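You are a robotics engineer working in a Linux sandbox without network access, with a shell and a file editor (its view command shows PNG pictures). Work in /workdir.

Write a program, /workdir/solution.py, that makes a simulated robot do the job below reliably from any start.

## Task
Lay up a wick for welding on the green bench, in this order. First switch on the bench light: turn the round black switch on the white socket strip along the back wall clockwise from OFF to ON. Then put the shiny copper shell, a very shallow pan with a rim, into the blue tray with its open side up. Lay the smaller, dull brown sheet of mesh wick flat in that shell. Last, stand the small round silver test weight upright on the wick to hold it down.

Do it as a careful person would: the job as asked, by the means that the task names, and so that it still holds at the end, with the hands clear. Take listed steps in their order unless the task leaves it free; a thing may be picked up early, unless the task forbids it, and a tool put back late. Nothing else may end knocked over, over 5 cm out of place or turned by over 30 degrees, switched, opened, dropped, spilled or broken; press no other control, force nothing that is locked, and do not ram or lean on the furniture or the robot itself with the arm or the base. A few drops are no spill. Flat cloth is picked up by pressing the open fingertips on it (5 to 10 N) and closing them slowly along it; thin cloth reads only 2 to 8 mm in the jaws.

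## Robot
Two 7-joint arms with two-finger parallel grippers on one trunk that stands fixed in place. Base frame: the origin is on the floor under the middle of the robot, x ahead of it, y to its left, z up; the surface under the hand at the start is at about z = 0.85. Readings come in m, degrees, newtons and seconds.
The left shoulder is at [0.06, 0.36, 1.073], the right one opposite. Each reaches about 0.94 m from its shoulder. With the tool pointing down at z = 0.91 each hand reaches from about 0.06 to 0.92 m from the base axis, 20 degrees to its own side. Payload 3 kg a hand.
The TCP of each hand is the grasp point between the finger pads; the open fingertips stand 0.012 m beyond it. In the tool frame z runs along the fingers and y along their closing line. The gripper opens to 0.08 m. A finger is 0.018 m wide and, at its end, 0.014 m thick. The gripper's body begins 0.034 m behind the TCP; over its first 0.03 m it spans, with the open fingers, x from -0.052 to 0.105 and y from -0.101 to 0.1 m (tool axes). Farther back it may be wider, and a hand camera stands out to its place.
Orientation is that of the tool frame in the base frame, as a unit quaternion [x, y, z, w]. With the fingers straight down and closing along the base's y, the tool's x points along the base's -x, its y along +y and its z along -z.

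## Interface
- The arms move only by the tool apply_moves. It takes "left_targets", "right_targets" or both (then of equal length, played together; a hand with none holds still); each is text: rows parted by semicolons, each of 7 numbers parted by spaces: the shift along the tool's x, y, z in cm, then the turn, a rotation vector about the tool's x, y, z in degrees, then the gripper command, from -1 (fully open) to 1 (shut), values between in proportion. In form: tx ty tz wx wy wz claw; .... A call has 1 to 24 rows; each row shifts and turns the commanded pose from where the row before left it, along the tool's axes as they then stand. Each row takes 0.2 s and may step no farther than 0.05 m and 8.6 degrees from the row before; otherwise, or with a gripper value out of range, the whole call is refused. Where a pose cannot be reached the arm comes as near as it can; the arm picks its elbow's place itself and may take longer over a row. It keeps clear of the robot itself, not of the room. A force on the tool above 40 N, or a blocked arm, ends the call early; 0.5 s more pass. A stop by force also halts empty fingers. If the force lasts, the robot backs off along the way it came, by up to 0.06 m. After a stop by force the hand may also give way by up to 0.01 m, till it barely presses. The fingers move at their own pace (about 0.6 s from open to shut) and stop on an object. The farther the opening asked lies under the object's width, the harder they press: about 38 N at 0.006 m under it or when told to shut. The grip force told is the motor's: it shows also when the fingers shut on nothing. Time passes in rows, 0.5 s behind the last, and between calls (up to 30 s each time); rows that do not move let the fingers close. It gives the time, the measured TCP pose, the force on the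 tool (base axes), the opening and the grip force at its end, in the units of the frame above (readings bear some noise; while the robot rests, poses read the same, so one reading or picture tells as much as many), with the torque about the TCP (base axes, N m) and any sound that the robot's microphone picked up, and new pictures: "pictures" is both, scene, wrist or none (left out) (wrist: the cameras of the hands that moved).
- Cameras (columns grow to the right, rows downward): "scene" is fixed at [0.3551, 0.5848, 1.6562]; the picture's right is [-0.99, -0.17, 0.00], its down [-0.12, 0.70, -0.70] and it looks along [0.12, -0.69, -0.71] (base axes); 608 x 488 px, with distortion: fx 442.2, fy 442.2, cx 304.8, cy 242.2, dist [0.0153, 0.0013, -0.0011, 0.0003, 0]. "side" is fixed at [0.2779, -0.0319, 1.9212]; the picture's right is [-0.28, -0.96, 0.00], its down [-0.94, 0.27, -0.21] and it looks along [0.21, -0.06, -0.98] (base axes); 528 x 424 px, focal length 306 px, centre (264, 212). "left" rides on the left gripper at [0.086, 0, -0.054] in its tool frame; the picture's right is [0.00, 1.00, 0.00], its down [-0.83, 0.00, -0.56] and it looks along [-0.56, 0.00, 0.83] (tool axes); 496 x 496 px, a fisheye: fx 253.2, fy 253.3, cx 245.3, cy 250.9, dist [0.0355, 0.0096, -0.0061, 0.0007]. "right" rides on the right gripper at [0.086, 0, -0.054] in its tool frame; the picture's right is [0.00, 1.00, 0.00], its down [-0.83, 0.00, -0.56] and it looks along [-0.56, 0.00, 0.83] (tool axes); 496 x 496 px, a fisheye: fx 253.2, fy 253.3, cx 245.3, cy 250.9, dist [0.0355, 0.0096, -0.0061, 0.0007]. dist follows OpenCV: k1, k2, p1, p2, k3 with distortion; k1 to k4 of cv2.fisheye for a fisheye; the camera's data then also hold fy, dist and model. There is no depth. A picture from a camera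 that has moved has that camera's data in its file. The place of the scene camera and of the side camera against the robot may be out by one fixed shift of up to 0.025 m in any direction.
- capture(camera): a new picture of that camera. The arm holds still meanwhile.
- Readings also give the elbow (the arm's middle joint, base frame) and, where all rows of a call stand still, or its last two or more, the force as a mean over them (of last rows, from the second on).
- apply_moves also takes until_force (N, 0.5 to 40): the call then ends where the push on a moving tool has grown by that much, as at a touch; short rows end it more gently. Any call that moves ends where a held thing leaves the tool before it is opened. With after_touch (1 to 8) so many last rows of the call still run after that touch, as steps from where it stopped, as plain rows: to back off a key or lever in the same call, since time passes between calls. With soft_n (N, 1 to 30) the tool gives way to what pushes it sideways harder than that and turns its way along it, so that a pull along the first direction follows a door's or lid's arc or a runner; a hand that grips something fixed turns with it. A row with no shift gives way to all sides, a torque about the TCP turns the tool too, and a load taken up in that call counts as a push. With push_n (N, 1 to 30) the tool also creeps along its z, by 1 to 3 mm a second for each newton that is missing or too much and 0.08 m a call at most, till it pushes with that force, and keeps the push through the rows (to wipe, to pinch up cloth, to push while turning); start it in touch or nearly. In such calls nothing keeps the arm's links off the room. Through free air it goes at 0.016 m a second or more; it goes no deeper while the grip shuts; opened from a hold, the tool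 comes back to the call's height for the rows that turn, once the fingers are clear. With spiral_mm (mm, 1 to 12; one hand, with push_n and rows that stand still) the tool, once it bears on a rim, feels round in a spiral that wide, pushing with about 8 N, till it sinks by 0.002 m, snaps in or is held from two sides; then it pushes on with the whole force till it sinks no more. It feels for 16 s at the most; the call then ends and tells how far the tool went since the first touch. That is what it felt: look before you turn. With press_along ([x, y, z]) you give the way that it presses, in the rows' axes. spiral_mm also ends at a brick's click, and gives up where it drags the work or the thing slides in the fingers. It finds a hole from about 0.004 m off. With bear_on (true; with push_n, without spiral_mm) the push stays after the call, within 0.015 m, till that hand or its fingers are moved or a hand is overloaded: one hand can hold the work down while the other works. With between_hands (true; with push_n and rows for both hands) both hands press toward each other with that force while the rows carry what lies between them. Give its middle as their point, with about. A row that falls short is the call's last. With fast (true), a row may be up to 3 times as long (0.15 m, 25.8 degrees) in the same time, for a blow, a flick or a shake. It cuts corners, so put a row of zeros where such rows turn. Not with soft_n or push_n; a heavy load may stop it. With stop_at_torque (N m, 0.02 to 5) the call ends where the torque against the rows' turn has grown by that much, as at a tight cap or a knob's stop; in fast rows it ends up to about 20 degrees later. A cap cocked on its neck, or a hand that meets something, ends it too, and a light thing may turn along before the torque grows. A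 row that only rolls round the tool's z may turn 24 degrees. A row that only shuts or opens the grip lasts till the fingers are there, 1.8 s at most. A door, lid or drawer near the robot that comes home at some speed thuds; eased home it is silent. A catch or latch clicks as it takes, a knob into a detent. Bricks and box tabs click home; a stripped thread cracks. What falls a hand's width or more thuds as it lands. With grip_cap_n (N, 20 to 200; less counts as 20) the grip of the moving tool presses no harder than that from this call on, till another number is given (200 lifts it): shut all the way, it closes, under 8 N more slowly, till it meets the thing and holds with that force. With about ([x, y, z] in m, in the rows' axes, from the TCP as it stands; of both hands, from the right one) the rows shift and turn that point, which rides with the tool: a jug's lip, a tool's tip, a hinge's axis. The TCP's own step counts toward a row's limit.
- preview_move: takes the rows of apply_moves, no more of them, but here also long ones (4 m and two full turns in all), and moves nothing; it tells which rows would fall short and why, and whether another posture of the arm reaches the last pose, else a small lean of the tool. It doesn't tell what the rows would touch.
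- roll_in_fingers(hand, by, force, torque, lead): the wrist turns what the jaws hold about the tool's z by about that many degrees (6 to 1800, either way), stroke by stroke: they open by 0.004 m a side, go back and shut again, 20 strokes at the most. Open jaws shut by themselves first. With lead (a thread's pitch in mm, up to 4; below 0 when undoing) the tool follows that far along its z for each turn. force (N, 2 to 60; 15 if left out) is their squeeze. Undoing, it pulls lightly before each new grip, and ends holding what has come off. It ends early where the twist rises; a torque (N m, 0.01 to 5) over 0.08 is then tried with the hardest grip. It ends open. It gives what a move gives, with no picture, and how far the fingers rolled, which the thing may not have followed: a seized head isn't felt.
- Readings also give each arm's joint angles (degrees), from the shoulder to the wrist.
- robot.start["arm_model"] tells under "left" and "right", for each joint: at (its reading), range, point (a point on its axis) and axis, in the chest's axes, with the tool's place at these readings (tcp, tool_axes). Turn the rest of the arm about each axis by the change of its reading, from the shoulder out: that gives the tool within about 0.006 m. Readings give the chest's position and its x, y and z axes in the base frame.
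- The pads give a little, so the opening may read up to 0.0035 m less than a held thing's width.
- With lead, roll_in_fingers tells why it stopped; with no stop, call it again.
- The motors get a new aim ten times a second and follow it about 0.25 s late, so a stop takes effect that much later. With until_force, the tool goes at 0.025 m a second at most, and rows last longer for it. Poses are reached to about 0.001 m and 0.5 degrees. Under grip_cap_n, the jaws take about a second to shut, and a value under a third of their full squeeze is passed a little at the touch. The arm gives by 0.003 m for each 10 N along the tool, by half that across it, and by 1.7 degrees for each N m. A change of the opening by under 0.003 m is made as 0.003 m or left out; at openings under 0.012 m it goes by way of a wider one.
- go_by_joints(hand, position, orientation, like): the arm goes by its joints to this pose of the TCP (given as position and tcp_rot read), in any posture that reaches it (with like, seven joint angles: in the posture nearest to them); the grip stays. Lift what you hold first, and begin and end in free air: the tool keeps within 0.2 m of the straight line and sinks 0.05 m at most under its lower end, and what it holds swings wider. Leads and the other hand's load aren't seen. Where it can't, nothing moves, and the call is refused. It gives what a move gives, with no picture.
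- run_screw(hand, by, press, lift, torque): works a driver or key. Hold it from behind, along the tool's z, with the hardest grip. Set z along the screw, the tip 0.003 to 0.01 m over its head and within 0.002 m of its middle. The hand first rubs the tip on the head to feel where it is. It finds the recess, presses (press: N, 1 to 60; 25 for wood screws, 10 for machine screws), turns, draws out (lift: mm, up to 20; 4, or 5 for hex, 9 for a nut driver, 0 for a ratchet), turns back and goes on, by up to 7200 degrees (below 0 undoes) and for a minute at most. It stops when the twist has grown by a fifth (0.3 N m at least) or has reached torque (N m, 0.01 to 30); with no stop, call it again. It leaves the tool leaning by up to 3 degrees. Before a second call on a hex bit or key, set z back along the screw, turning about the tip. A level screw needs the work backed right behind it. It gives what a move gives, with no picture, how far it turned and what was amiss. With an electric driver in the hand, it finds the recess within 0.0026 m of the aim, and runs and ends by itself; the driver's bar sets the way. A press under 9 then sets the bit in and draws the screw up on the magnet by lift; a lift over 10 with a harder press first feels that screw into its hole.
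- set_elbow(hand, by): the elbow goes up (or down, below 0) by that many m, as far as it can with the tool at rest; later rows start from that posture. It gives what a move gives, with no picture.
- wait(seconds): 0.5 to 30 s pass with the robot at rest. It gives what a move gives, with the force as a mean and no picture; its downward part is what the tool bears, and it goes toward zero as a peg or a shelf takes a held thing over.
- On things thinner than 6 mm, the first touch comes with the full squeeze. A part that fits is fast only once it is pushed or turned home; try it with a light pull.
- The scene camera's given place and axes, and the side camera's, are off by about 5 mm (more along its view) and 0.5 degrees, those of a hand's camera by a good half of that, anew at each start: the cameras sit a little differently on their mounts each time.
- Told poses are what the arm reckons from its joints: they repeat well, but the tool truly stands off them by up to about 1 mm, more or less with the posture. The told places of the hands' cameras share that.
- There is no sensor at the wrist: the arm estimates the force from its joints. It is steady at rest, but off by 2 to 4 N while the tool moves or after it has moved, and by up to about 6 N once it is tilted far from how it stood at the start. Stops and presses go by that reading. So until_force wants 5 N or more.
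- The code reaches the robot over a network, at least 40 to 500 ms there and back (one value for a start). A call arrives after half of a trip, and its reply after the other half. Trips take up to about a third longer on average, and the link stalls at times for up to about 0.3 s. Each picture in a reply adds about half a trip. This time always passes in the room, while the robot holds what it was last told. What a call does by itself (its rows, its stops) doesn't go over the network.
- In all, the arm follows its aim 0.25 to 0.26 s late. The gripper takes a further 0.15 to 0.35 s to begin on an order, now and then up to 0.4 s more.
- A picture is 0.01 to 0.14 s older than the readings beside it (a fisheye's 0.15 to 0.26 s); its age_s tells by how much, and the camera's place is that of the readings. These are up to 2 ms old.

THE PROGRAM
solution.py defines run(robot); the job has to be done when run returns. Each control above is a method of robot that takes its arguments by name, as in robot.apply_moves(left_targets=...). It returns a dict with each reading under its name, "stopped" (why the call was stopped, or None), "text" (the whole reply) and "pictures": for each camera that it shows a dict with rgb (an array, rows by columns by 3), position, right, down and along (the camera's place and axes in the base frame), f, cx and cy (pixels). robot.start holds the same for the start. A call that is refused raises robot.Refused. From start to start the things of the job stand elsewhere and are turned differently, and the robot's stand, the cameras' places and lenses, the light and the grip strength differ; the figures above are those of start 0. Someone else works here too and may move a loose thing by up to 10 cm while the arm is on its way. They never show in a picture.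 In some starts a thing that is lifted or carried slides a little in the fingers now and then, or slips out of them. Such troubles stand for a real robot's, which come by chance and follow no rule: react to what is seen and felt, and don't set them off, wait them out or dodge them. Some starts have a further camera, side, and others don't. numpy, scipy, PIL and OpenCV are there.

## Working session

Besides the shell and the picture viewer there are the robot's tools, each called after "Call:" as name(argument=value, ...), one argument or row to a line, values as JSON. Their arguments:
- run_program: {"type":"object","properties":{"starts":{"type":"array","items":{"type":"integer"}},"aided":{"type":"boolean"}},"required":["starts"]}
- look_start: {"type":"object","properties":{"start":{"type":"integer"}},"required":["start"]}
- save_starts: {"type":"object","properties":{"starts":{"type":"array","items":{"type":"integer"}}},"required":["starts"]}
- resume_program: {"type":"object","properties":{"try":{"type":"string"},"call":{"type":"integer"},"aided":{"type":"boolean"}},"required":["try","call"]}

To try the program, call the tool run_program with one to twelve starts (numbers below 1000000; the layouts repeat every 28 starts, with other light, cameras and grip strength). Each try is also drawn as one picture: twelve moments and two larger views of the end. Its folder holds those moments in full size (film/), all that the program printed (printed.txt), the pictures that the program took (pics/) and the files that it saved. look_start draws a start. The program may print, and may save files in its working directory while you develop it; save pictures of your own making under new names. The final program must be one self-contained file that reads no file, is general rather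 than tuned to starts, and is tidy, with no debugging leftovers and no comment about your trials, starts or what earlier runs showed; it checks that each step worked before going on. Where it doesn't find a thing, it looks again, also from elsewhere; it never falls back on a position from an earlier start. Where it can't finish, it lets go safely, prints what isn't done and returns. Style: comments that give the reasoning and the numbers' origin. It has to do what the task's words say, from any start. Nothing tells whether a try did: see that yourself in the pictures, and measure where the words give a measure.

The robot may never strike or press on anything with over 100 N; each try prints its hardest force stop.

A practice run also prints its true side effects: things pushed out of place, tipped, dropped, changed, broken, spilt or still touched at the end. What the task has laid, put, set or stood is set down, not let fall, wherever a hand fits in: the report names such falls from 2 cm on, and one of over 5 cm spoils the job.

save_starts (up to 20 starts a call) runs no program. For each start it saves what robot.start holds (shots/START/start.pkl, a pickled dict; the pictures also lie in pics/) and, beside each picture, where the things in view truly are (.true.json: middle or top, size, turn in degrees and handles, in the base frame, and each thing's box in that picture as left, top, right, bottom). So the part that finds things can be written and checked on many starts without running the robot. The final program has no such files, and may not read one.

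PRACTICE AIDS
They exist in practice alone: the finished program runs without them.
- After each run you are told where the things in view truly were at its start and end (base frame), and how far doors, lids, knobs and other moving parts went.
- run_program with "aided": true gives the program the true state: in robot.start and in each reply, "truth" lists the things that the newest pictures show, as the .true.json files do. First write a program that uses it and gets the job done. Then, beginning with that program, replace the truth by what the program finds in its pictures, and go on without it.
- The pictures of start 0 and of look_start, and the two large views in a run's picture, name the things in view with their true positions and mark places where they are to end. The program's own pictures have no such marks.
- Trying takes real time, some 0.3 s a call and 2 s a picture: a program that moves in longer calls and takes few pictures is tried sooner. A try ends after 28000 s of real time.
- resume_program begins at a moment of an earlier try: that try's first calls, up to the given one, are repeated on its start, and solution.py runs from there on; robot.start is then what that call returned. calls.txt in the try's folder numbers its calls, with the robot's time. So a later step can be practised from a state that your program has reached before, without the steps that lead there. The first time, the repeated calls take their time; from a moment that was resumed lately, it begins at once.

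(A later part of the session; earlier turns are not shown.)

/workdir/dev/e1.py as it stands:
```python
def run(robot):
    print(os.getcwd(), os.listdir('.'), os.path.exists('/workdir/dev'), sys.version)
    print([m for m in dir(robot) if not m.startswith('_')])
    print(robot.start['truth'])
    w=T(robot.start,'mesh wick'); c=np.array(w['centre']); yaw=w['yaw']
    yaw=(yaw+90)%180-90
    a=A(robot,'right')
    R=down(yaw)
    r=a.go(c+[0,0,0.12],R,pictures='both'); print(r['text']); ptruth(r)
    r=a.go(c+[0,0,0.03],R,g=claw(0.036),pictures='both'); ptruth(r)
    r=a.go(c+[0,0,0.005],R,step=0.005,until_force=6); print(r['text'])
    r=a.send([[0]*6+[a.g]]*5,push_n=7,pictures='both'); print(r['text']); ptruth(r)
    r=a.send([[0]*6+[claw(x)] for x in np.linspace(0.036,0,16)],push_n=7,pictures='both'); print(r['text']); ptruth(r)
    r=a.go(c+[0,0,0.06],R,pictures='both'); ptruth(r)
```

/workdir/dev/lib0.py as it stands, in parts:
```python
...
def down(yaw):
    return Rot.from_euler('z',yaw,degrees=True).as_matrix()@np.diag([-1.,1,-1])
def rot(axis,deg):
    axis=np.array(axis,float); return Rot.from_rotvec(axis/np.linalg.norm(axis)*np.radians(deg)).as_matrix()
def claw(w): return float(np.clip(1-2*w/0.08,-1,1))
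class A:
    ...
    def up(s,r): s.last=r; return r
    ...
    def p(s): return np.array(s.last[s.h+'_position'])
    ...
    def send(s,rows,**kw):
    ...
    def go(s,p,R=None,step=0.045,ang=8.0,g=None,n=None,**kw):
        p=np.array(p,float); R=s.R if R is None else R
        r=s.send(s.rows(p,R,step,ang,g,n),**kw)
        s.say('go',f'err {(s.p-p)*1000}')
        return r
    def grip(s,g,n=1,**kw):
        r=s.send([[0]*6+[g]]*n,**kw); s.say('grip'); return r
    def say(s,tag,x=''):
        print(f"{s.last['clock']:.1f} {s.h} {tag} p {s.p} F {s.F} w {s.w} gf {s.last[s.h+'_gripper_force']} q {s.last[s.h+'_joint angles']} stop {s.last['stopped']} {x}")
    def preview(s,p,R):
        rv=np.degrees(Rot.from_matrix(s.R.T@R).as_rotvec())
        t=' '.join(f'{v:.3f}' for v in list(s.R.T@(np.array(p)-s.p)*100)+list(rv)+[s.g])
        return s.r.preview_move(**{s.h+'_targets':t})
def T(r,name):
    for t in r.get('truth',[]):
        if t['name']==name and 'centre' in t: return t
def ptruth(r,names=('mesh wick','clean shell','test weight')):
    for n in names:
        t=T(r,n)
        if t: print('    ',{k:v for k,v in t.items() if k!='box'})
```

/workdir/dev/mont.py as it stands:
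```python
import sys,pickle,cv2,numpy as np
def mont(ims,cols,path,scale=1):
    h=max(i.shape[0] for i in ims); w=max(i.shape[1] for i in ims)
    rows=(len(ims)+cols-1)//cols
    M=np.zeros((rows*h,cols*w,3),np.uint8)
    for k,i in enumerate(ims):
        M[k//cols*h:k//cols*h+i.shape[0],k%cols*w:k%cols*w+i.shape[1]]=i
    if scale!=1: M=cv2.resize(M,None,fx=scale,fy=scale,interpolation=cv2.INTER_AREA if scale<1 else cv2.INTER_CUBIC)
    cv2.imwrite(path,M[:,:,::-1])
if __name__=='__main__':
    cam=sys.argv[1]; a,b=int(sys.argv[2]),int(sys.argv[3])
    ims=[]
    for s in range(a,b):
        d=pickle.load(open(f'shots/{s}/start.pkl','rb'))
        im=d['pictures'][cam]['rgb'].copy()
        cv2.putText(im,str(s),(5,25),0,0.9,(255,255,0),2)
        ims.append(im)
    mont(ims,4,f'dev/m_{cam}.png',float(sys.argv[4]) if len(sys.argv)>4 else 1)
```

```bash
cd /workdir && ls -R runs/003_start2 | head -60; cut -c1-400 runs/003_start2/printed.txt | head -90; cat runs/003_start2/calls.txt | cut -c1-300
```

```text
runs/003_start2:
calls.txt
film
film.png
pics
printed.txt
solution.py

runs/003_start2/film:
00_0s.png
01_2s.png
02_2s.png
03_4s.png
04_4s.png
05_7s.png
06_7s.png
07_10s.png
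08_10s.png
09_12s.png
10_12s.png
11_12s.png

runs/003_start2/pics:
000_left.json
000_left.png
000_right.json
000_right.png
000_scene.json
000_scene.png
000_side.json
000_side.png
001_right.json
001_right.png
001_scene.json
001_scene.png
002_right.json
002_right.png
002_scene.json
002_scene.png
004_right.json
004_right.png
004_scene.json
004_scene.png
005_right.json
005_right.png
005_scene.json
005_scene.png
006_right.json
006_right.png
006_scene.json
006_scene.png
/workdir/runs/003_start2 ['.link', 'solution.py', 'printed.txt', 'pics'] True 3.13.15 (main, Aug  5 2026, 12:25:43) [GCC 15.3.0]
['Refused', 'start']
[{'name': 'wick bench light switch', 'centre': [0.929, 0.03, 1.05], 'handles': [[0.921, 0.03, 1.05]], 'moves': 'turns', 'axis': [1.0, 0.0, 0.0], 'pivot': [0.94, 0.03, 1.05], 'now': 0.0, 'shut_open': [0.0, 90.0]}, {'name': 'clean shell', 'centre': [0.4, -0.141, 0.852], 'size': [0.09, 0.07, 0.004], 'yaw': -108.0, 'tilt': 0, 'foot_top_z': [0.85, 0.853]}, {'name': 'wick tray', 'top': [0.496, 0.205, 0.
2.4 right go p [ 0.4357 -0.0053  0.9714] F [ 1.2 -2.1 -0.8] w 0.08 gf 0.2 q [16.5, 2.6, 27.0, 131.6, -1.7, 46.2, 41.6] stop None err [-0.3  0.7  0.4]
clock: 2.4
left_position: [0.4512, 0.2594, 1.2527]
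left_tcp_rot: [0.0, 1.0, 0.0, 0.0]
left_ft_force: [-0.4, 0.1, 0.1]
left_moment: [0.12, -0.03, -0.03]
left_gripper_width: 0.08
left_gripper_force: 0.0
left_joint angles: [5.4, -27.4, 6.8, 119.4, 3.1, 87.8, 11.3]
left_elbow: [-0.013, 0.357, 1.3909]
right_position: [0.4357, -0.0053, 0.9714]
right_tcp_rot: [-0.026, 1.0, -0.001, 0.0]
right_ft_force: [1.2, -2.1, -0.8]
right_moment: [0.18, 0.33, 0.0]
right_gripper_width: 0.08
right_gripper_force: 0.2
right_joint angles: [16.5, 2.6, 27.0, 131.6, -1.7, 46.2, 41.6]
right_elbow: [0.134, -0.2991, 1.3849]
right joints allow a turn about the tool's z of: [70.0, -250.0]
chest position: [-0.0, 0.0, 1.0732]
chest axes: [[1.0, 0.0, 0.0001], [0.0, 1.0, 0.0001], [-0.0001, -0.0001, 1.0]]
     {'name': 'mesh wick', 'centre': [0.436, -0.006, 0.851], 'size': [0.076, 0.056, 0.001], 'yaw': -177.0, 'tilt': 0, 'foot_top_z': [0.85, 0.851]}
     {'name': 'clean shell', 'centre': [0.4, -0.141, 0.852], 'size': [0.09, 0.07, 0.004], 'yaw': -108.0, 'tilt': 0, 'foot_top_z': [0.85, 0.853]}
     {'name': 'test weight', 'centre': [0.291, 0.099, 0.872], 'size': [0.029, 0.029, 0.044], 'yaw': 86.0, 'tilt': 0, 'foot_top_z': [0.85, 0.894]}
3.6 right go p [ 0.436  -0.0065  0.8811] F [ 1.  -1.7  0.1] w 0.036 gf 0.0 q [18.1, 13.8, 24.5, 134.0, -10.2, 34.1, 47.4] stop None err [ 0.  -0.5  0.1]
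     {'name': 'mesh wick', 'centre': [0.482, -0.023, 0.851], 'size': [0.076, 0.056, 0.001], 'yaw': -175.0, 'tilt': 0, 'foot_top_z': [0.85, 0.851]}
     {'name': 'clean shell', 'centre': [0.4, -0.141, 0.852], 'size': [0.09, 0.07, 0.004], 'yaw': -108.0, 'tilt': 0, 'foot_top_z': [0.85, 0.853]}
     {'name': 'test weight', 'centre': [0.291, 0.099, 0.872], 'size': [0.029, 0.029, 0.044], 'yaw': 86.0, 'tilt': 0, 'foot_top_z': [0.85, 0.894]}
5.4 right go p [ 0.4357 -0.0064  0.8621] F [ 0.8 -0.6  2.6] w 0.036 gf 0.0 q [19.0, 16.3, 23.3, 134.3, -12.6, 31.2, 49.2] stop stopped in row 6 (right hand): the force on the tool passed its limit at 40 N (the readings are from after the stop); the commanded pose is now the measured one err [-0.3 -0.4  6.1]
clock: 5.4
left_position: [0.4514, 0.2596, 1.2525]
left_tcp_rot: [0.0, 1.0, 0.0, 0.0]
left_ft_force: [-0.3, 0.8, -0.3]
left_moment: [0.0, -0.1, 0.01]
left_gripper_width: 0.08
left_gripper_force: 0.0
left_joint angles: [5.4, -27.4, 6.8, 119.4, 3.1, 87.8, 11.3]
left_elbow: [-0.013, 0.357, 1.3909]
right_position: [0.4357, -0.0064, 0.8621]
right_tcp_rot: [-0.027, 1.0, 0.0, 0.002]
right_ft_force: [0.8, -0.6, 2.6]
right_moment: [0.03, 0.17, -0.04]
right_gripper_width: 0.036
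right_gripper_force: 0.0
right_joint angles: [19.0, 16.3, 23.3, 134.3, -12.6, 31.2, 49.2]
right_elbow: [0.202, -0.2769, 1.3549]
right joints allow a turn about the tool's z of: [80.0, -290.0]
chest position: [0.0001, 0.0001, 1.0732]
chest axes: [[1.0, 0.0, 0.0], [0.0, 1.0, 0.0], [0.0, 0.0, 1.0]]
stops so far: 1, the hardest at 40 N
stopped in row 6 (right hand): the force on the tool passed its limit at 40 N (the readings are from after the stop); the commanded pose is now the measured one
clock: 7.0
left_position: [0.4512, 0.2596, 1.2526]
left_tcp_rot: [0.0, 1.0, 0.0, 0.0]
left_ft_force: [-0.3, 0.8, -0.5]
left_mean force: [-0.27, 0.77, -0.33]
left_moment: [0.04, -0.08, 0.01]
left_gripper_width: 0.08
left_gripper_force: 0.0
left_joint angles: [5.4, -27.4, 6.8, 119.4, 3.1, 87.8, 11.3]
left_elbow: [-0.013, 0.357, 1.3909]
right_position: [0.436, -0.0056, 0.8622]
right_tcp_rot: [-0.027, 1.0, 0.0, 0.002]
right_ft_force: [-1.2, 0.2, 7.2]
right_mean force: [-1.12, -0.1, 6.42]
right_moment: [-0.08, 0.22, -0.05]
right_gripper_width: 0.036
right_gripper_force: 0.1
right_joint angles: [19.0, 16.4, 23.3, 134.1, -12.6, 31.3, 49.2]
right_elbow: [0.202, -0.2759, 1.355]
right joints allow a turn about the tool's z of: [80.0, -290.0]
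chest position: [-0.0001, 0.0001, 1.0732]
chest axes: [[1.0, 0.0, 0.0002], [0.0, 1.0, 0.0], [-0.0002, 0.0, 1.0]]
stops so far: 1, the hardest at 40 N
     {'name': 'mesh wick', 'centre': [0.499, -0.029, 0.851], 'size': [0.076, 0.056, 0.001], 'yaw': -175.0, 'tilt': 0, 'foot_top_z': [0.85, 0.851]}
     {'name': 'clean shell', 'centre': [0.4, -0.141, 0.852], 'size': [0.09, 0.07, 0.004], 'yaw': -108.0, 'tilt': 0, 'foot_top_z': [0.85, 0.853]}
     {'name': 'test weight', 'centre': [0.291, 0.099, 0.872], 'size': [0.029, 0.029, 0.044], 'yaw': 86.0, 'tilt': 0, 'foot_top_z': [0.85, 0.894]}
clock: 10.2
left_position: [0.4513, 0.2596, 1.2525]
left_tcp_rot: [0.0, 1.0, 0.0, 0.0]
left_ft_force: [-0.4, 1.0, -0.3]
left_mean force: [-0.21, 0.79, -0.34]
left_moment: [0.01, -0.1, 0.04]
left_gripper_width: 0.08
left_gripper_force: 0.0
left_joint angles: [5.4, -27.4, 6.8, 119.4, 3.1, 87.8, 11.3]
left_elbow: [-0.013, 0.357, 1.3909]
1 2.4 s apply_moves
2 3.6 s apply_moves
3 5.4 s apply_moves
4 7.0 s apply_moves
5 10.2 s apply_moves
6 11.8 s apply_moves
```

View /workdir/runs/003_start2/film.png

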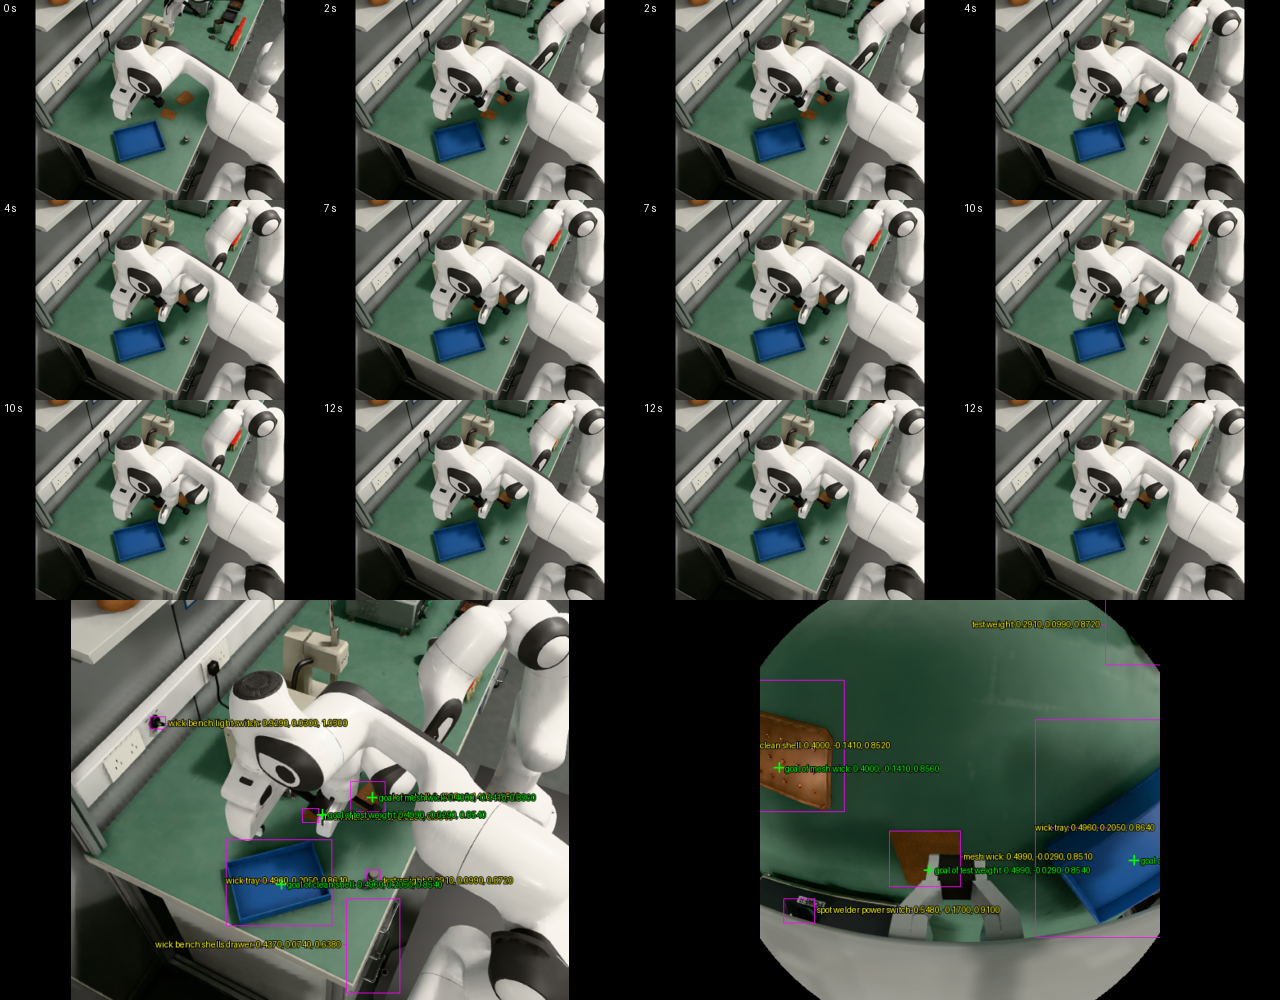

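```bash
cd /workdir && cat > dev/mp.py <<'E'
import sys,cv2,glob
sys.path.insert(0,'/workdir/dev')
from mont import mont
# usage: mp.py cols scale files...
cols=int(sys.argv[1]); sc=float(sys.argv[2]); ims=[]
for f in sys.argv[3:]:
    im=cv2.imread(f)[:,:,::-1].copy(); cv2.putText(im,'/'.join([f.split('/')[-3][:12] if f.count('/')>1 else '',f.split('/')[-1][:-4]]),(3,14),0,0.5,(255,255,0),1); ims.append(im)
mont(ims,cols,'/workdir/dev/m.png',sc)
E
python3 dev/mp.py 2 1.6 runs/003_start2/pics/00{1,2,4,6}_right.png
```

```text
(no output)
```

View /workdir/dev/m.png

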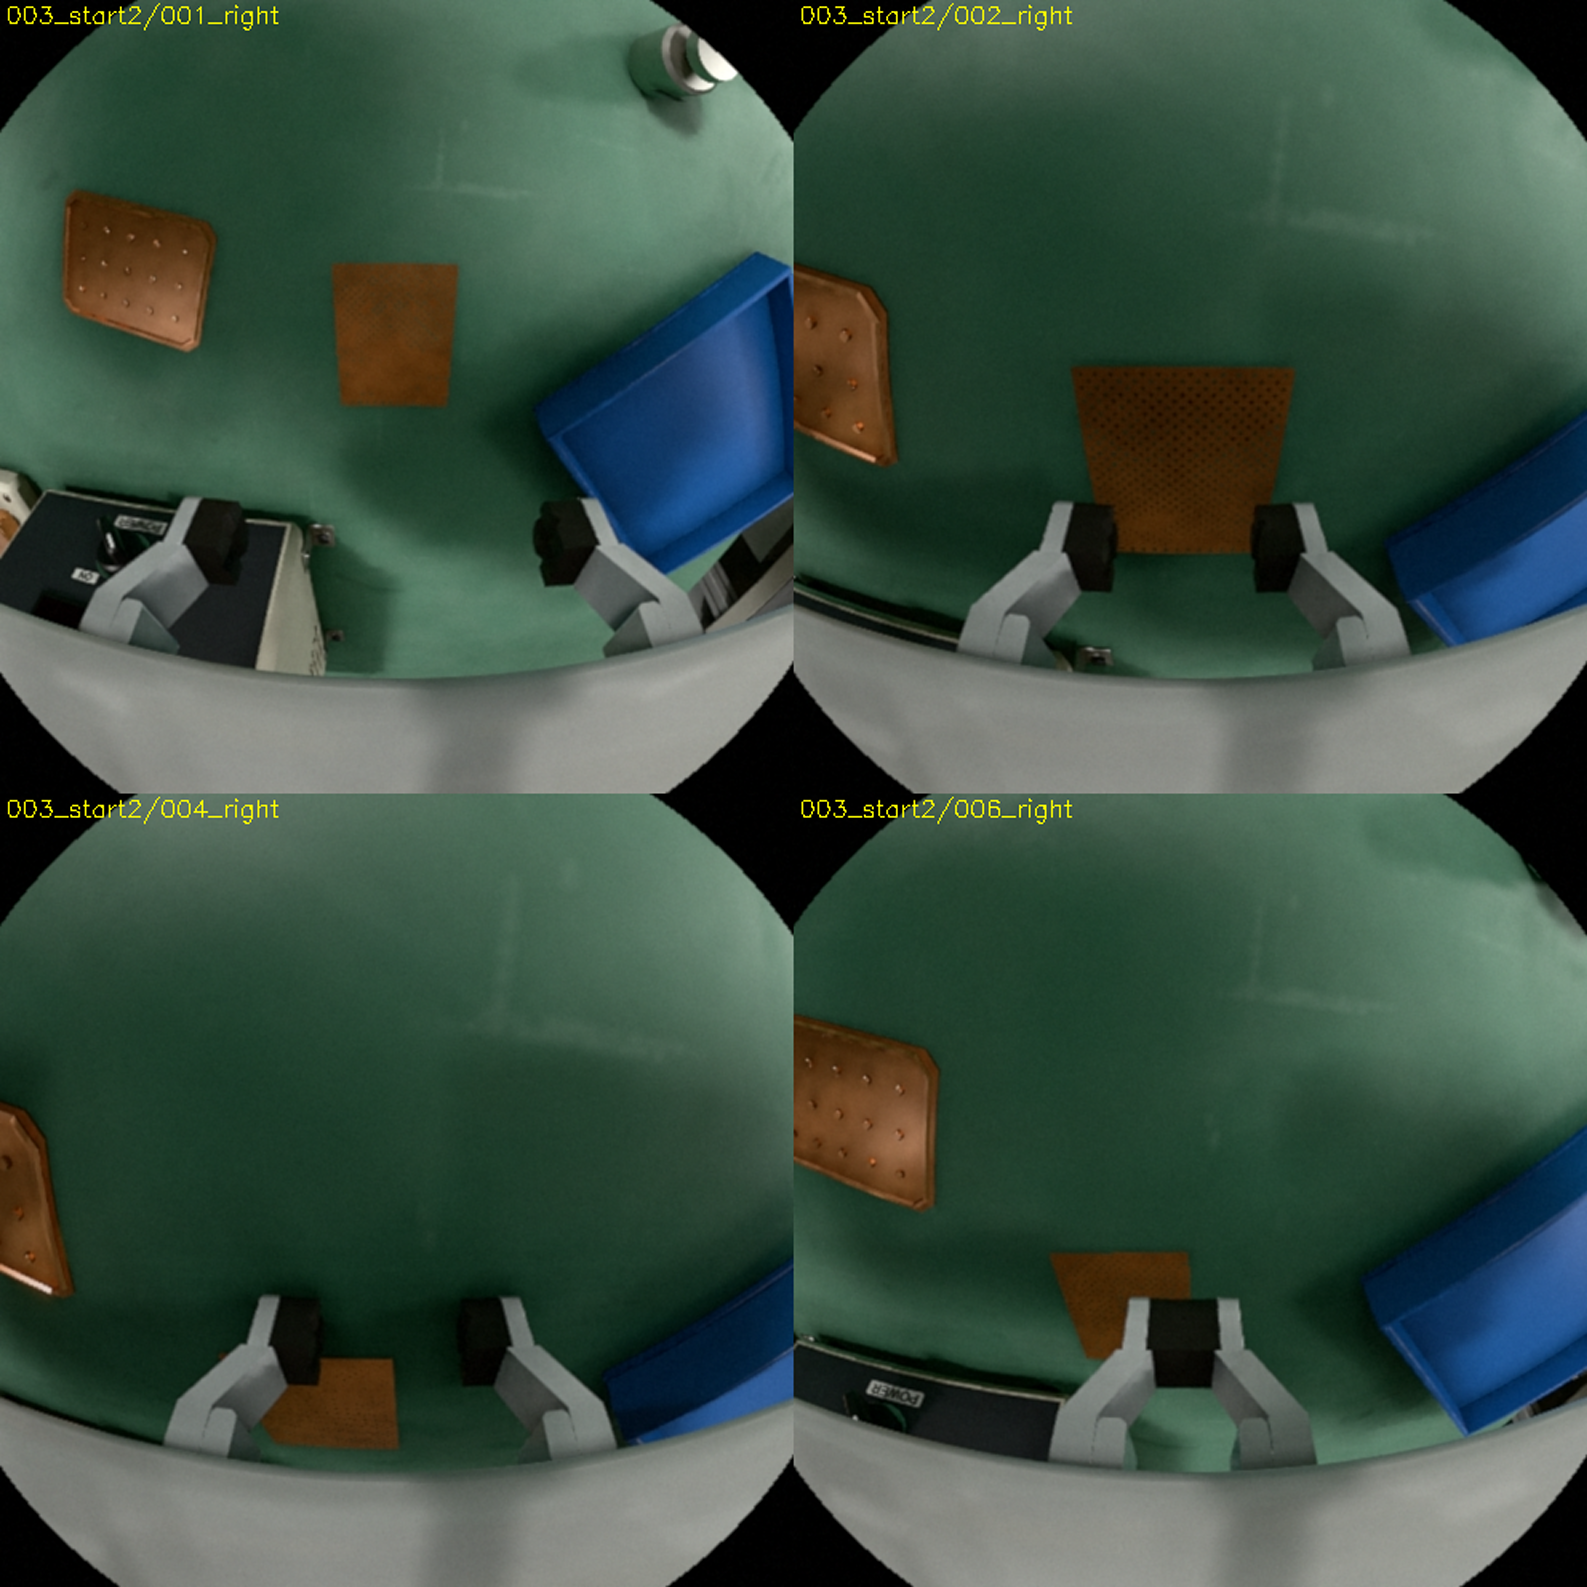

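```bash
cd /workdir && cat > dev/e2.py <<'E'
def run(robot):
    a=A(robot,'right')
    r=a.go([0.44,-0.0,0.93],a.R,g=claw(0.034),pictures='wrist')
    w=T(r,'mesh wick'); c=np.array(w['centre']); yaw=w['yaw']
    yaw=(yaw+90)%180-90
    R=down(yaw)
    # slide it away from the welder with both tips
    q=c+[-0.02,0.0,0]
    a.go([q[0],q[1],0.90],R)
    r=a.go([q[0],q[1],0.866],R,pictures='wrist'); ptruth(r,['mesh wick'])
    r=a.go([q[0],q[1],0.858],R,step=0.0007,until_force=5)
    r=a.send([[0]*6+[a.g]]*5,push_n=7,pictures='wrist'); a.say('push'); ptruth(r,['mesh wick'])
    rows=a.rows(a.p+[-0.10,0.03,0],R,step=0.008)
    r=a.send(rows,push_n=7,pictures='wrist'); a.say('slide'); ptruth(r,['mesh wick'])
    r=a.go(a.p+[0,0,0.03],R,pictures='wrist'); ptruth(r,['mesh wick'])
    w=T(r,'mesh wick'); c=np.array(w['centre']); yaw=w['yaw']
    yaw=(yaw+90)%180-90
    R=down(yaw)
    r=a.go([c[0],c[1],0.866],R,pictures='wrist'); ptruth(r,['mesh wick'])
    r=a.go([c[0],c[1],0.858],R,step=0.0007,until_force=5)
    r=a.send([[0]*6+[claw(x)] for x in np.linspace(0.034,0.013,12)],push_n=7,pictures='wrist'); a.say('cloth'); ptruth(r,['mesh wick'])
    r=a.send([[0]*6+[claw(x)] for x in np.linspace(0.013,0.0,6)],push_n=7,pictures='wrist'); a.say('cloth'); ptruth(r,['mesh wick'])
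    r=a.go(a.p+[0,0,0.03],R,pictures='wrist'); ptruth(r,['mesh wick'])
    # edge pinch
    a.grip(claw(0.066))
    w=T(r,'mesh wick'); c=np.array(w['centre']); yaw=w['yaw']
    yaw=(yaw+90)%180-90
    R=down(yaw)
    r=a.go([c[0],c[1],0.866],R,pictures='wrist'); ptruth(r,['mesh wick'])
    r=a.go([c[0],c[1],0.858],R,step=0.0007,until_force=5)
    r=a.send([[0]*6+[a.g]]*5,push_n=4,pictures='wrist'); a.say('push')
    r=a.send([[0]*6+[claw(x)] for x in np.linspace(0.066,0.050,8)],grip_cap_n=20,pictures='wrist'); a.say('pinch'); print(r['text']); ptruth(r,['mesh wick'])
    r=a.go(a.p+[0,0,0.015],R,step=0.004,pictures='wrist'); print(r['text']); ptruth(r,['mesh wick'])
    r=a.go(a.p+[0,0,0.03],R,step=0.01,pictures='wrist'); ptruth(r,['mesh wick'])
E
cat dev/lib0.py dev/e2.py > solution.py
```

```text
(no output)
```

Call:
resume_program(
  try="003_start2",
  call=6,
  aided=true,
)

```text
start 2: the program ran to its end; ended at 45 s after 19 calls; force stops 2, the hardest at 40 N; side effects: weld wick is still touched; picture: runs/004_start2/film.png
truly, at the start (base frame, m): wick bench light switch middle [0.929, 0.03, 1.05], turned to 0.0 degrees (shut 0.0, open 90.0); clean shell middle [0.4, -0.141, 0.852], turned -108.0 degrees; wick tray top [0.496, 0.205, 0.854], turned 44.0 degrees; mesh wick middle [0.436, -0.006, 0.851], turned -177.0 degrees; test weight middle [0.291, 0.099, 0.872], turned 86.0 degrees; spot welder lever middle [0.673, -0.451, 1.172], turned to -0.0 degrees (shut 0.0, open 75.0); spot welder ram middle [0.635, -0.4, 1.049], slid to -0.0 (shut 0.0, open 0.04); spot welder power switch middle [0.548, -0.17, 0.91], turned to 0.0 degrees (shut 0.0, open 90.0); wick tray middle [0.496, 0.205, 0.864], turned 44.0 degrees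; mesh roll middle [0.76, -0.042, 1.6], turned -87.0 degrees
truly, at the end (base frame, m): wick bench light switch middle [0.929, 0.03, 1.05], turned to 0.0 degrees (shut 0.0, open 90.0); clean shell middle [0.4, -0.141, 0.852], turned -108.0 degrees; wick tray top [0.496, 0.205, 0.854], turned 44.0 degrees; mesh wick middle [0.408, -0.001, 0.894], turned -175.0 degrees; test weight middle [0.291, 0.099, 0.872], turned 86.0 degrees; spot welder power switch middle [0.548, -0.17, 0.91], turned to 0.0 degrees (shut 0.0, open 90.0); wick tray middle [0.496, 0.205, 0.864], turned 44.0 degrees; wick bench shells drawer middle [0.437, 0.074, 0.638], slid to 0.0 (shut 0.0, open 0.384)
truly, parts that move: wick bench light switch turns from 0 (shut) to 90 (open) degrees: 0 at the start, 0 to 0 on the way, 0 at the end; spot welder lever turns from 0 (shut) to 75 (open) degrees: -0 at the start, -0 to -0 on the way, -0 at the end; spot welder ram slides from 0 (shut) to 40 (open) mm: -0 at the start, -0 to -0 on the way, -0 at the end; spot welder power switch turns from 0 (shut) to 90 (open) degrees: 0 at the start, 0 to 0 on the way, 0 at the end; wick bench shells drawer slides from 0 (shut) to 384 (open) mm: 0 at the start, 0 to 0 on the way, 0 at the end; wick bench powder drawer slides from 0 (shut) to 384 (open) mm: 0 at the start, 0 to 0 on the way, 0 at the end
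 23.7, 137.0, -11.5, 30.2, 48.7] stop None 
clock: 42.5
left_position: [0.4514, 0.2593, 1.2522]
left_tcp_rot: [0.0, 1.0, 0.0, 0.0]
left_ft_force: [-0.3, 1.0, -1.6]
left_mean force: [-0.39, 1.06, -1.65]
left_moment: [-0.13, 0.02, 0.06]
left_gripper_width: 0.08
left_gripper_force: 0.1
left_joint angles: [5.4, -27.4, 6.8, 119.4, 3.1, 87.8, 11.3]
left_elbow: [-0.013, 0.357, 1.391]
right_position: [0.4101, -0.0005, 0.8622]
right_tcp_rot: [-0.046, 0.999, 0.0, 0.001]
right_ft_force: [2.1, -2.4, 4.2]
right_mean force: [0.92, -1.73, 4.43]
right_moment: [-0.07, 0.55, -0.05]
right_gripper_width: 0.0552
right_gripper_force: 17.7
right_joint angles: [21.0, 14.4, 23.7, 137.0, -11.5, 30.2, 48.7]
right_elbow: [0.1901, -0.2749, 1.3598]
right joints allow a turn about the tool's z of: [80.0, -290.0]
chest position: [-0.0, 0.0001, 1.0732]
chest axes: [[1.0, 0.0, 0.0001], [0.0, 1.0, 0.0], [-0.0001, 0.0, 1.0]]
stops so far: 2, the hardest at 40 N
     {'name': 'mesh wick', 'centre': [0.409, -0.001, 0.851], 'size': [0.076, 0.056, 0.001], 'yaw': -175.0, 'tilt': 0, 'foot_top_z': [0.85, 0.852]}
43.9 right go p [ 0.4091 -0.0013  0.875 ] F [ 2.4 -0.1 -2.7] w 0.0552 gf 17.5 q [20.5, 12.3, 24.4, 137.4, -9.8, 31.7, 47.9] stop None err [-1.  -0.8 -2.2]
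clock: 43.9
left_position: [0.4515, 0.2594, 1.2522]
left_tcp_rot: [0.0, 1.0, 0.0, 0.0]
left_ft_force: [-0.4, 1.1, -1.6]
left_moment: [-0.13, -0.01, 0.09]
left_gripper_width: 0.08
left_gripper_force: 0.0
left_joint angles: [5.4, -27.4, 6.8, 119.4, 3.1, 87.8, 11.3]
left_elbow: [-0.013, 0.357, 1.391]
right_position: [0.4091, -0.0013, 0.875]
right_tcp_rot: [-0.042, 0.999, 0.0, 0.001]
right_ft_force: [2.4, -0.1, -2.7]
right_moment: [0.08, 0.4, 0.06]
right_gripper_width: 0.0552
right_gripper_force: 17.5
right_joint angles: [20.5, 12.3, 24.4, 137.4, -9.8, 31.7, 47.9]
right_elbow: [0.18, -0.279, 1.366]
right joints allow a turn about the tool's z of: [70.0, -290.0]
chest position: [0.0001, 0.0001, 1.0732]
chest axes: [[1.0, 0.0, 0.0], [0.0, 1.0, 0.0], [0.0, 0.0, 1.0]]
stops so far: 2, the hardest at 40 N
     {'name': 'mesh wick', 'centre': [0.408, -0.002, 0.864], 'size': [0.076, 0.056, 0.001], 'yaw': -175.0, 'tilt': 0, 'foot_top_z': [0.863, 0.864]}
45.3 right go p [ 0.4096 -0.0014  0.9054] F [ 0.8 -1.3 -3. ] w 0.0552 gf 17.4 q [19.6, 8.2, 25.8, 136.7, -5.9, 36.3, 45.1] stop None err [ 0.5 -0.1  0.4]
     {'name': 'mesh wick', 'centre': [0.408, -0.001, 0.894], 'size': [0.076, 0.056, 0.001], 'yaw': -175.0, 'tilt': 0, 'foot_top_z': [0.893, 0.895]}
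```

```bash
cd /workdir && grep -v '^left\|^chest\|^right_\|^right joints' runs/004_start2/printed.txt | cut -c1-260; ls runs/004_start2/pics; python3 dev/mp.py 3 1.3 $(ls runs/004_start2/pics/*_right.png | tail -6)
```

```text
13.2 right go p [0.4399 0.0003 0.9303] F [ 1.8 -0.8 -1.2] w 0.034 gf 0.0 q [17.4, 8.4, 26.1, 131.9, -5.8, 40.6, 44.6] stop None err [-0.1  0.3  0.3]
14.2 right go p [ 0.4787 -0.0286  0.8999] F [ 1.2 -1.5 -1.5] w 0.034 gf 0.1 q [14.9, 13.7, 23.2, 130.2, -8.7, 37.6, 39.3] stop None err [-0.3  0.4 -0.1]
15.0 right go p [ 0.4794 -0.029   0.8661] F [ 0.  -2.5  0. ] w 0.034 gf 0.1 q [16.1, 18.1, 21.5, 130.4, -11.9, 33.4, 42.0] stop None err [0.4 0.  0.1]
     {'name': 'mesh wick', 'centre': [0.499, -0.029, 0.851], 'size': [0.076, 0.056, 0.001], 'yaw': -175.0, 'tilt': 0, 'foot_top_z': [0.85, 0.851]}
17.1 right go p [ 0.4793 -0.0289  0.8635] F [ 1.4 -1.4  0.7] w 0.034 gf 0.0 q [16.2, 18.4, 21.3, 130.4, -12.1, 33.1, 42.2] stop stopped in row 7 (right hand): the force on the tool changed by as much as was asked; the commanded pose now lies on the row's line,
18.6 right push p [ 0.4797 -0.0287  0.8634] F [ 0.9 -2.2  7. ] w 0.034 gf 0.1 q [16.3, 18.4, 21.3, 130.4, -12.3, 33.0, 42.3] stop None 
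     {'name': 'mesh wick', 'centre': [0.499, -0.028, 0.851], 'size': [0.076, 0.056, 0.001], 'yaw': -175.0, 'tilt': 0, 'foot_top_z': [0.85, 0.851]}
22.1 right slide p [0.3808 0.0004 0.8637] F [ 5.  -1.5  5.6] w 0.034 gf 0.0 q [21.9, 11.7, 25.2, 140.9, -10.6, 28.7, 50.9] stop None 
     {'name': 'mesh wick', 'centre': [0.408, -0.001, 0.851], 'size': [0.076, 0.056, 0.001], 'yaw': -175.0, 'tilt': 0, 'foot_top_z': [0.85, 0.851]}
22.9 right go p [ 0.3799 -0.0004  0.8903] F [ 1.8 -0.9 -2.3] w 0.034 gf 0.0 q [20.6, 7.5, 27.1, 140.9, -5.6, 32.8, 47.0] stop None err [-0.9 -0.8 -3.4]
     {'name': 'mesh wick', 'centre': [0.408, -0.001, 0.851], 'size': [0.076, 0.056, 0.001], 'yaw': -175.0, 'tilt': 0, 'foot_top_z': [0.85, 0.851]}
23.7 right go p [ 0.4077 -0.001   0.8668] F [ 3.  -1.6 -0.4] w 0.034 gf 0.1 q [20.5, 13.5, 24.4, 137.5, -10.4, 30.4, 48.0] stop None err [-0.3  0.   0.8]
     {'name': 'mesh wick', 'centre': [0.408, -0.001, 0.851], 'size': [0.076, 0.056, 0.001], 'yaw': -175.0, 'tilt': 0, 'foot_top_z': [0.85, 0.851]}
25.9 right go p [ 0.4078 -0.0009  0.8636] F [ 1.1 -1.9  1.6] w 0.034 gf 0.1 q [21.0, 14.0, 23.8, 137.4, -11.6, 30.3, 49.2] stop stopped in row 8 (right hand): the force on the tool changed by as much as was asked; the commanded pose now lies on the row's line,
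29.4 right cloth p [ 0.4082 -0.0004  0.8635] F [-0.5 -3.4  6. ] w 0.012 gf 0.5 q [21.0, 14.1, 23.9, 137.2, -11.4, 30.4, 48.8] stop None 
     {'name': 'mesh wick', 'centre': [0.409, 0.0, 0.851], 'size': [0.076, 0.056, 0.001], 'yaw': -175.0, 'tilt': 0, 'foot_top_z': [0.85, 0.851]}
32.3 right cloth p [ 0.4083 -0.0002  0.8634] F [2.  0.8 4.8] w 0.0 gf 20.7 q [21.0, 14.1, 23.9, 137.4, -11.4, 30.0, 48.9] stop None 
     {'name': 'mesh wick', 'centre': [0.409, -0.001, 0.851], 'size': [0.076, 0.056, 0.001], 'yaw': -175.0, 'tilt': 0, 'foot_top_z': [0.85, 0.851]}
33.1 right go p [ 0.4079 -0.001   0.8892] F [ 0.3 -1.  -0.9] w 0.0 gf 20.5 q [20.0, 10.4, 25.4, 137.0, -7.7, 34.3, 46.6] stop None err [-0.4 -0.8 -4.2]
     {'name': 'mesh wick', 'centre': [0.409, -0.001, 0.851], 'size': [0.076, 0.056, 0.001], 'yaw': -175.0, 'tilt': 0, 'foot_top_z': [0.85, 0.851]}
34.5 right grip p [ 0.4077 -0.0007  0.8897] F [ 0.7 -0.9 -1. ] w 0.0656 gf 0.1 q [20.0, 10.3, 25.4, 137.0, -7.6, 34.3, 46.6] stop None 
35.3 right go p [ 0.409  -0.0004  0.8662] F [ 0.8 -2.6 -1. ] w 0.0656 gf 0.2 q [20.9, 13.8, 23.9, 137.2, -11.0, 30.7, 48.9] stop None err [0.  0.6 0.2]
     {'name': 'mesh wick', 'centre': [0.409, -0.001, 0.851], 'size': [0.076, 0.056, 0.001], 'yaw': -175.0, 'tilt': 0, 'foot_top_z': [0.85, 0.851]}
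37.9 right go p [ 0.4095 -0.0013  0.8622] F [ 1.  -0.2 -1.3] w 0.0656 gf 0.0 q [20.9, 14.3, 23.7, 137.2, -11.5, 30.2, 48.7] stop stopped in row 10 (right hand): the force on the tool changed by as much as was asked; the commanded pose now lies on the row's lin
39.5 right push p [ 0.4095 -0.0011  0.8622] F [-0.2 -1.5  3.9] w 0.0656 gf 0.0 q [20.9, 14.3, 23.7, 137.1, -11.5, 30.2, 48.7] stop None 
42.5 right pinch p [ 0.4101 -0.0005  0.8622] F [ 2.1 -2.4  4.2] w 0.0552 gf 17.7 q [21.0, 14.4, 23.7, 137.0, -11.5, 30.2, 48.7] stop None 
clock: 42.5
stops so far: 2, the hardest at 40 N
     {'name': 'mesh wick', 'centre': [0.409, -0.001, 0.851], 'size': [0.076, 0.056, 0.001], 'yaw': -175.0, 'tilt': 0, 'foot_top_z': [0.85, 0.852]}
43.9 right go p [ 0.4091 -0.0013  0.875 ] F [ 2.4 -0.1 -2.7] w 0.0552 gf 17.5 q [20.5, 12.3, 24.4, 137.4, -9.8, 31.7, 47.9] stop None err [-1.  -0.8 -2.2]
clock: 43.9
stops so far: 2, the hardest at 40 N
     {'name': 'mesh wick', 'centre': [0.408, -0.002, 0.864], 'size': [0.076, 0.056, 0.001], 'yaw': -175.0, 'tilt': 0, 'foot_top_z': [0.863, 0.864]}
45.3 right go p [ 0.4096 -0.0014  0.9054] F [ 0.8 -1.3 -3. ] w 0.0552 gf 17.4 q [19.6, 8.2, 25.8, 136.7, -5.9, 36.3, 45.1] stop None err [ 0.5 -0.1  0.4]
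     {'name': 'mesh wick', 'centre': [0.408, -0.001, 0.894], 'size': [0.076, 0.056, 0.001], 'yaw': -175.0, 'tilt': 0, 'foot_top_z': [0.893, 0.895]}
008_right.json
008_right.png
008_scene.json
008_scene.png
009_right.json
009_right.png
011_right.json
011_right.png
014_right.json
014_right.png
015_right.json
015_right.png
016_right.json
016_right.png
018_right.json
018_right.png
020_right.json
020_right.png
022_right.json
022_right.png
023_right.json
023_right.png
026_right.json
026_right.png
028_right.json
028_right.png
029_right.json
029_right.png
031_right.json
031_right.png
032_right.json
032_right.png
```

View /workdir/dev/m.png

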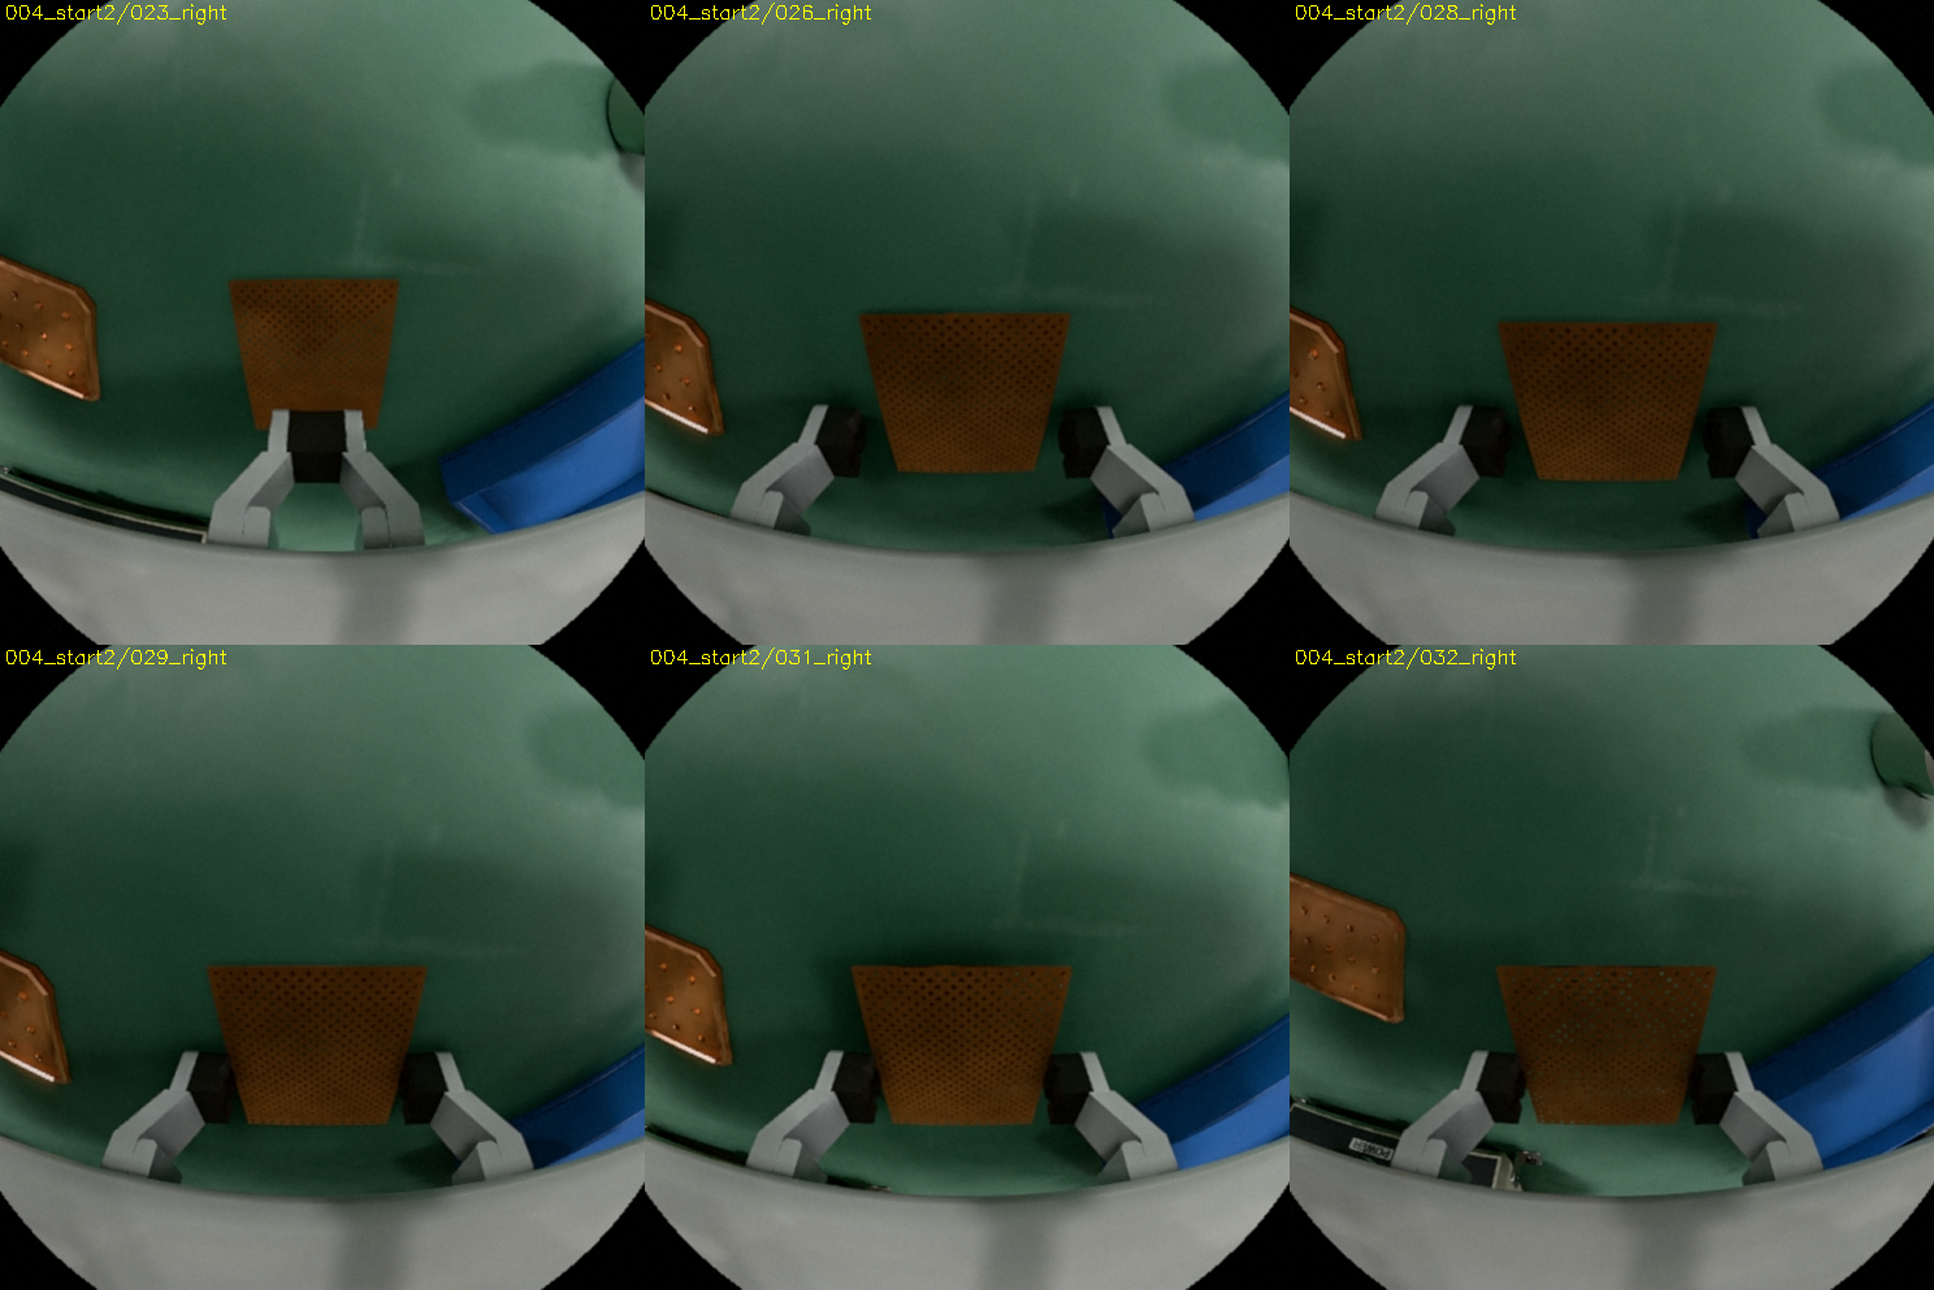

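```bash
cd /workdir && cat > dev/e3.py <<'E'
def run(robot):
    a=A(robot,'right'); a.g=claw(0.05)
    r=a.send([[0]*6+[1]]*10,grip_cap_n=200,pictures='wrist'); a.say('hard'); ptruth(r,['mesh wick'])
    r=a.up(robot.wait(seconds=10)); a.say('wait'); print(r['text'])
    r=a.go([a.p[0],a.p[1],0.866],pictures='wrist'); ptruth(r,['mesh wick'])
    r=a.go([a.p[0],a.p[1],0.858],step=0.0007,until_force=5)
    a.grip(claw(0.066))
    r=a.go(a.p+[0,0,0.05],pictures='wrist'); ptruth(r,['mesh wick'])
    r=a.go([0.45,-0.25,1.2],down(0),g=-1)
    b=A(robot,'left'); b.last=a.last
    R=rot([0,1,0],-90)@down(0)
    print(R)
    print(b.preview([0.80,0.03,1.06],R)['text'])
    b.go([0.70,0.06,1.15],R,pictures='wrist')
    b.go([0.80,0.03,1.06],R,pictures='wrist')
    b.go([0.87,0.03,1.05],R,pictures='wrist')
    r=b.go([0.89,0.03,1.08],R,pictures='both')
    print(r['text'])
E
cat dev/lib0.py dev/e3.py > solution.py; tail -3 runs/004_start2/calls.txt
```

```text
23 42.5 s apply_moves
24 43.9 s apply_moves
25 45.3 s apply_moves
```

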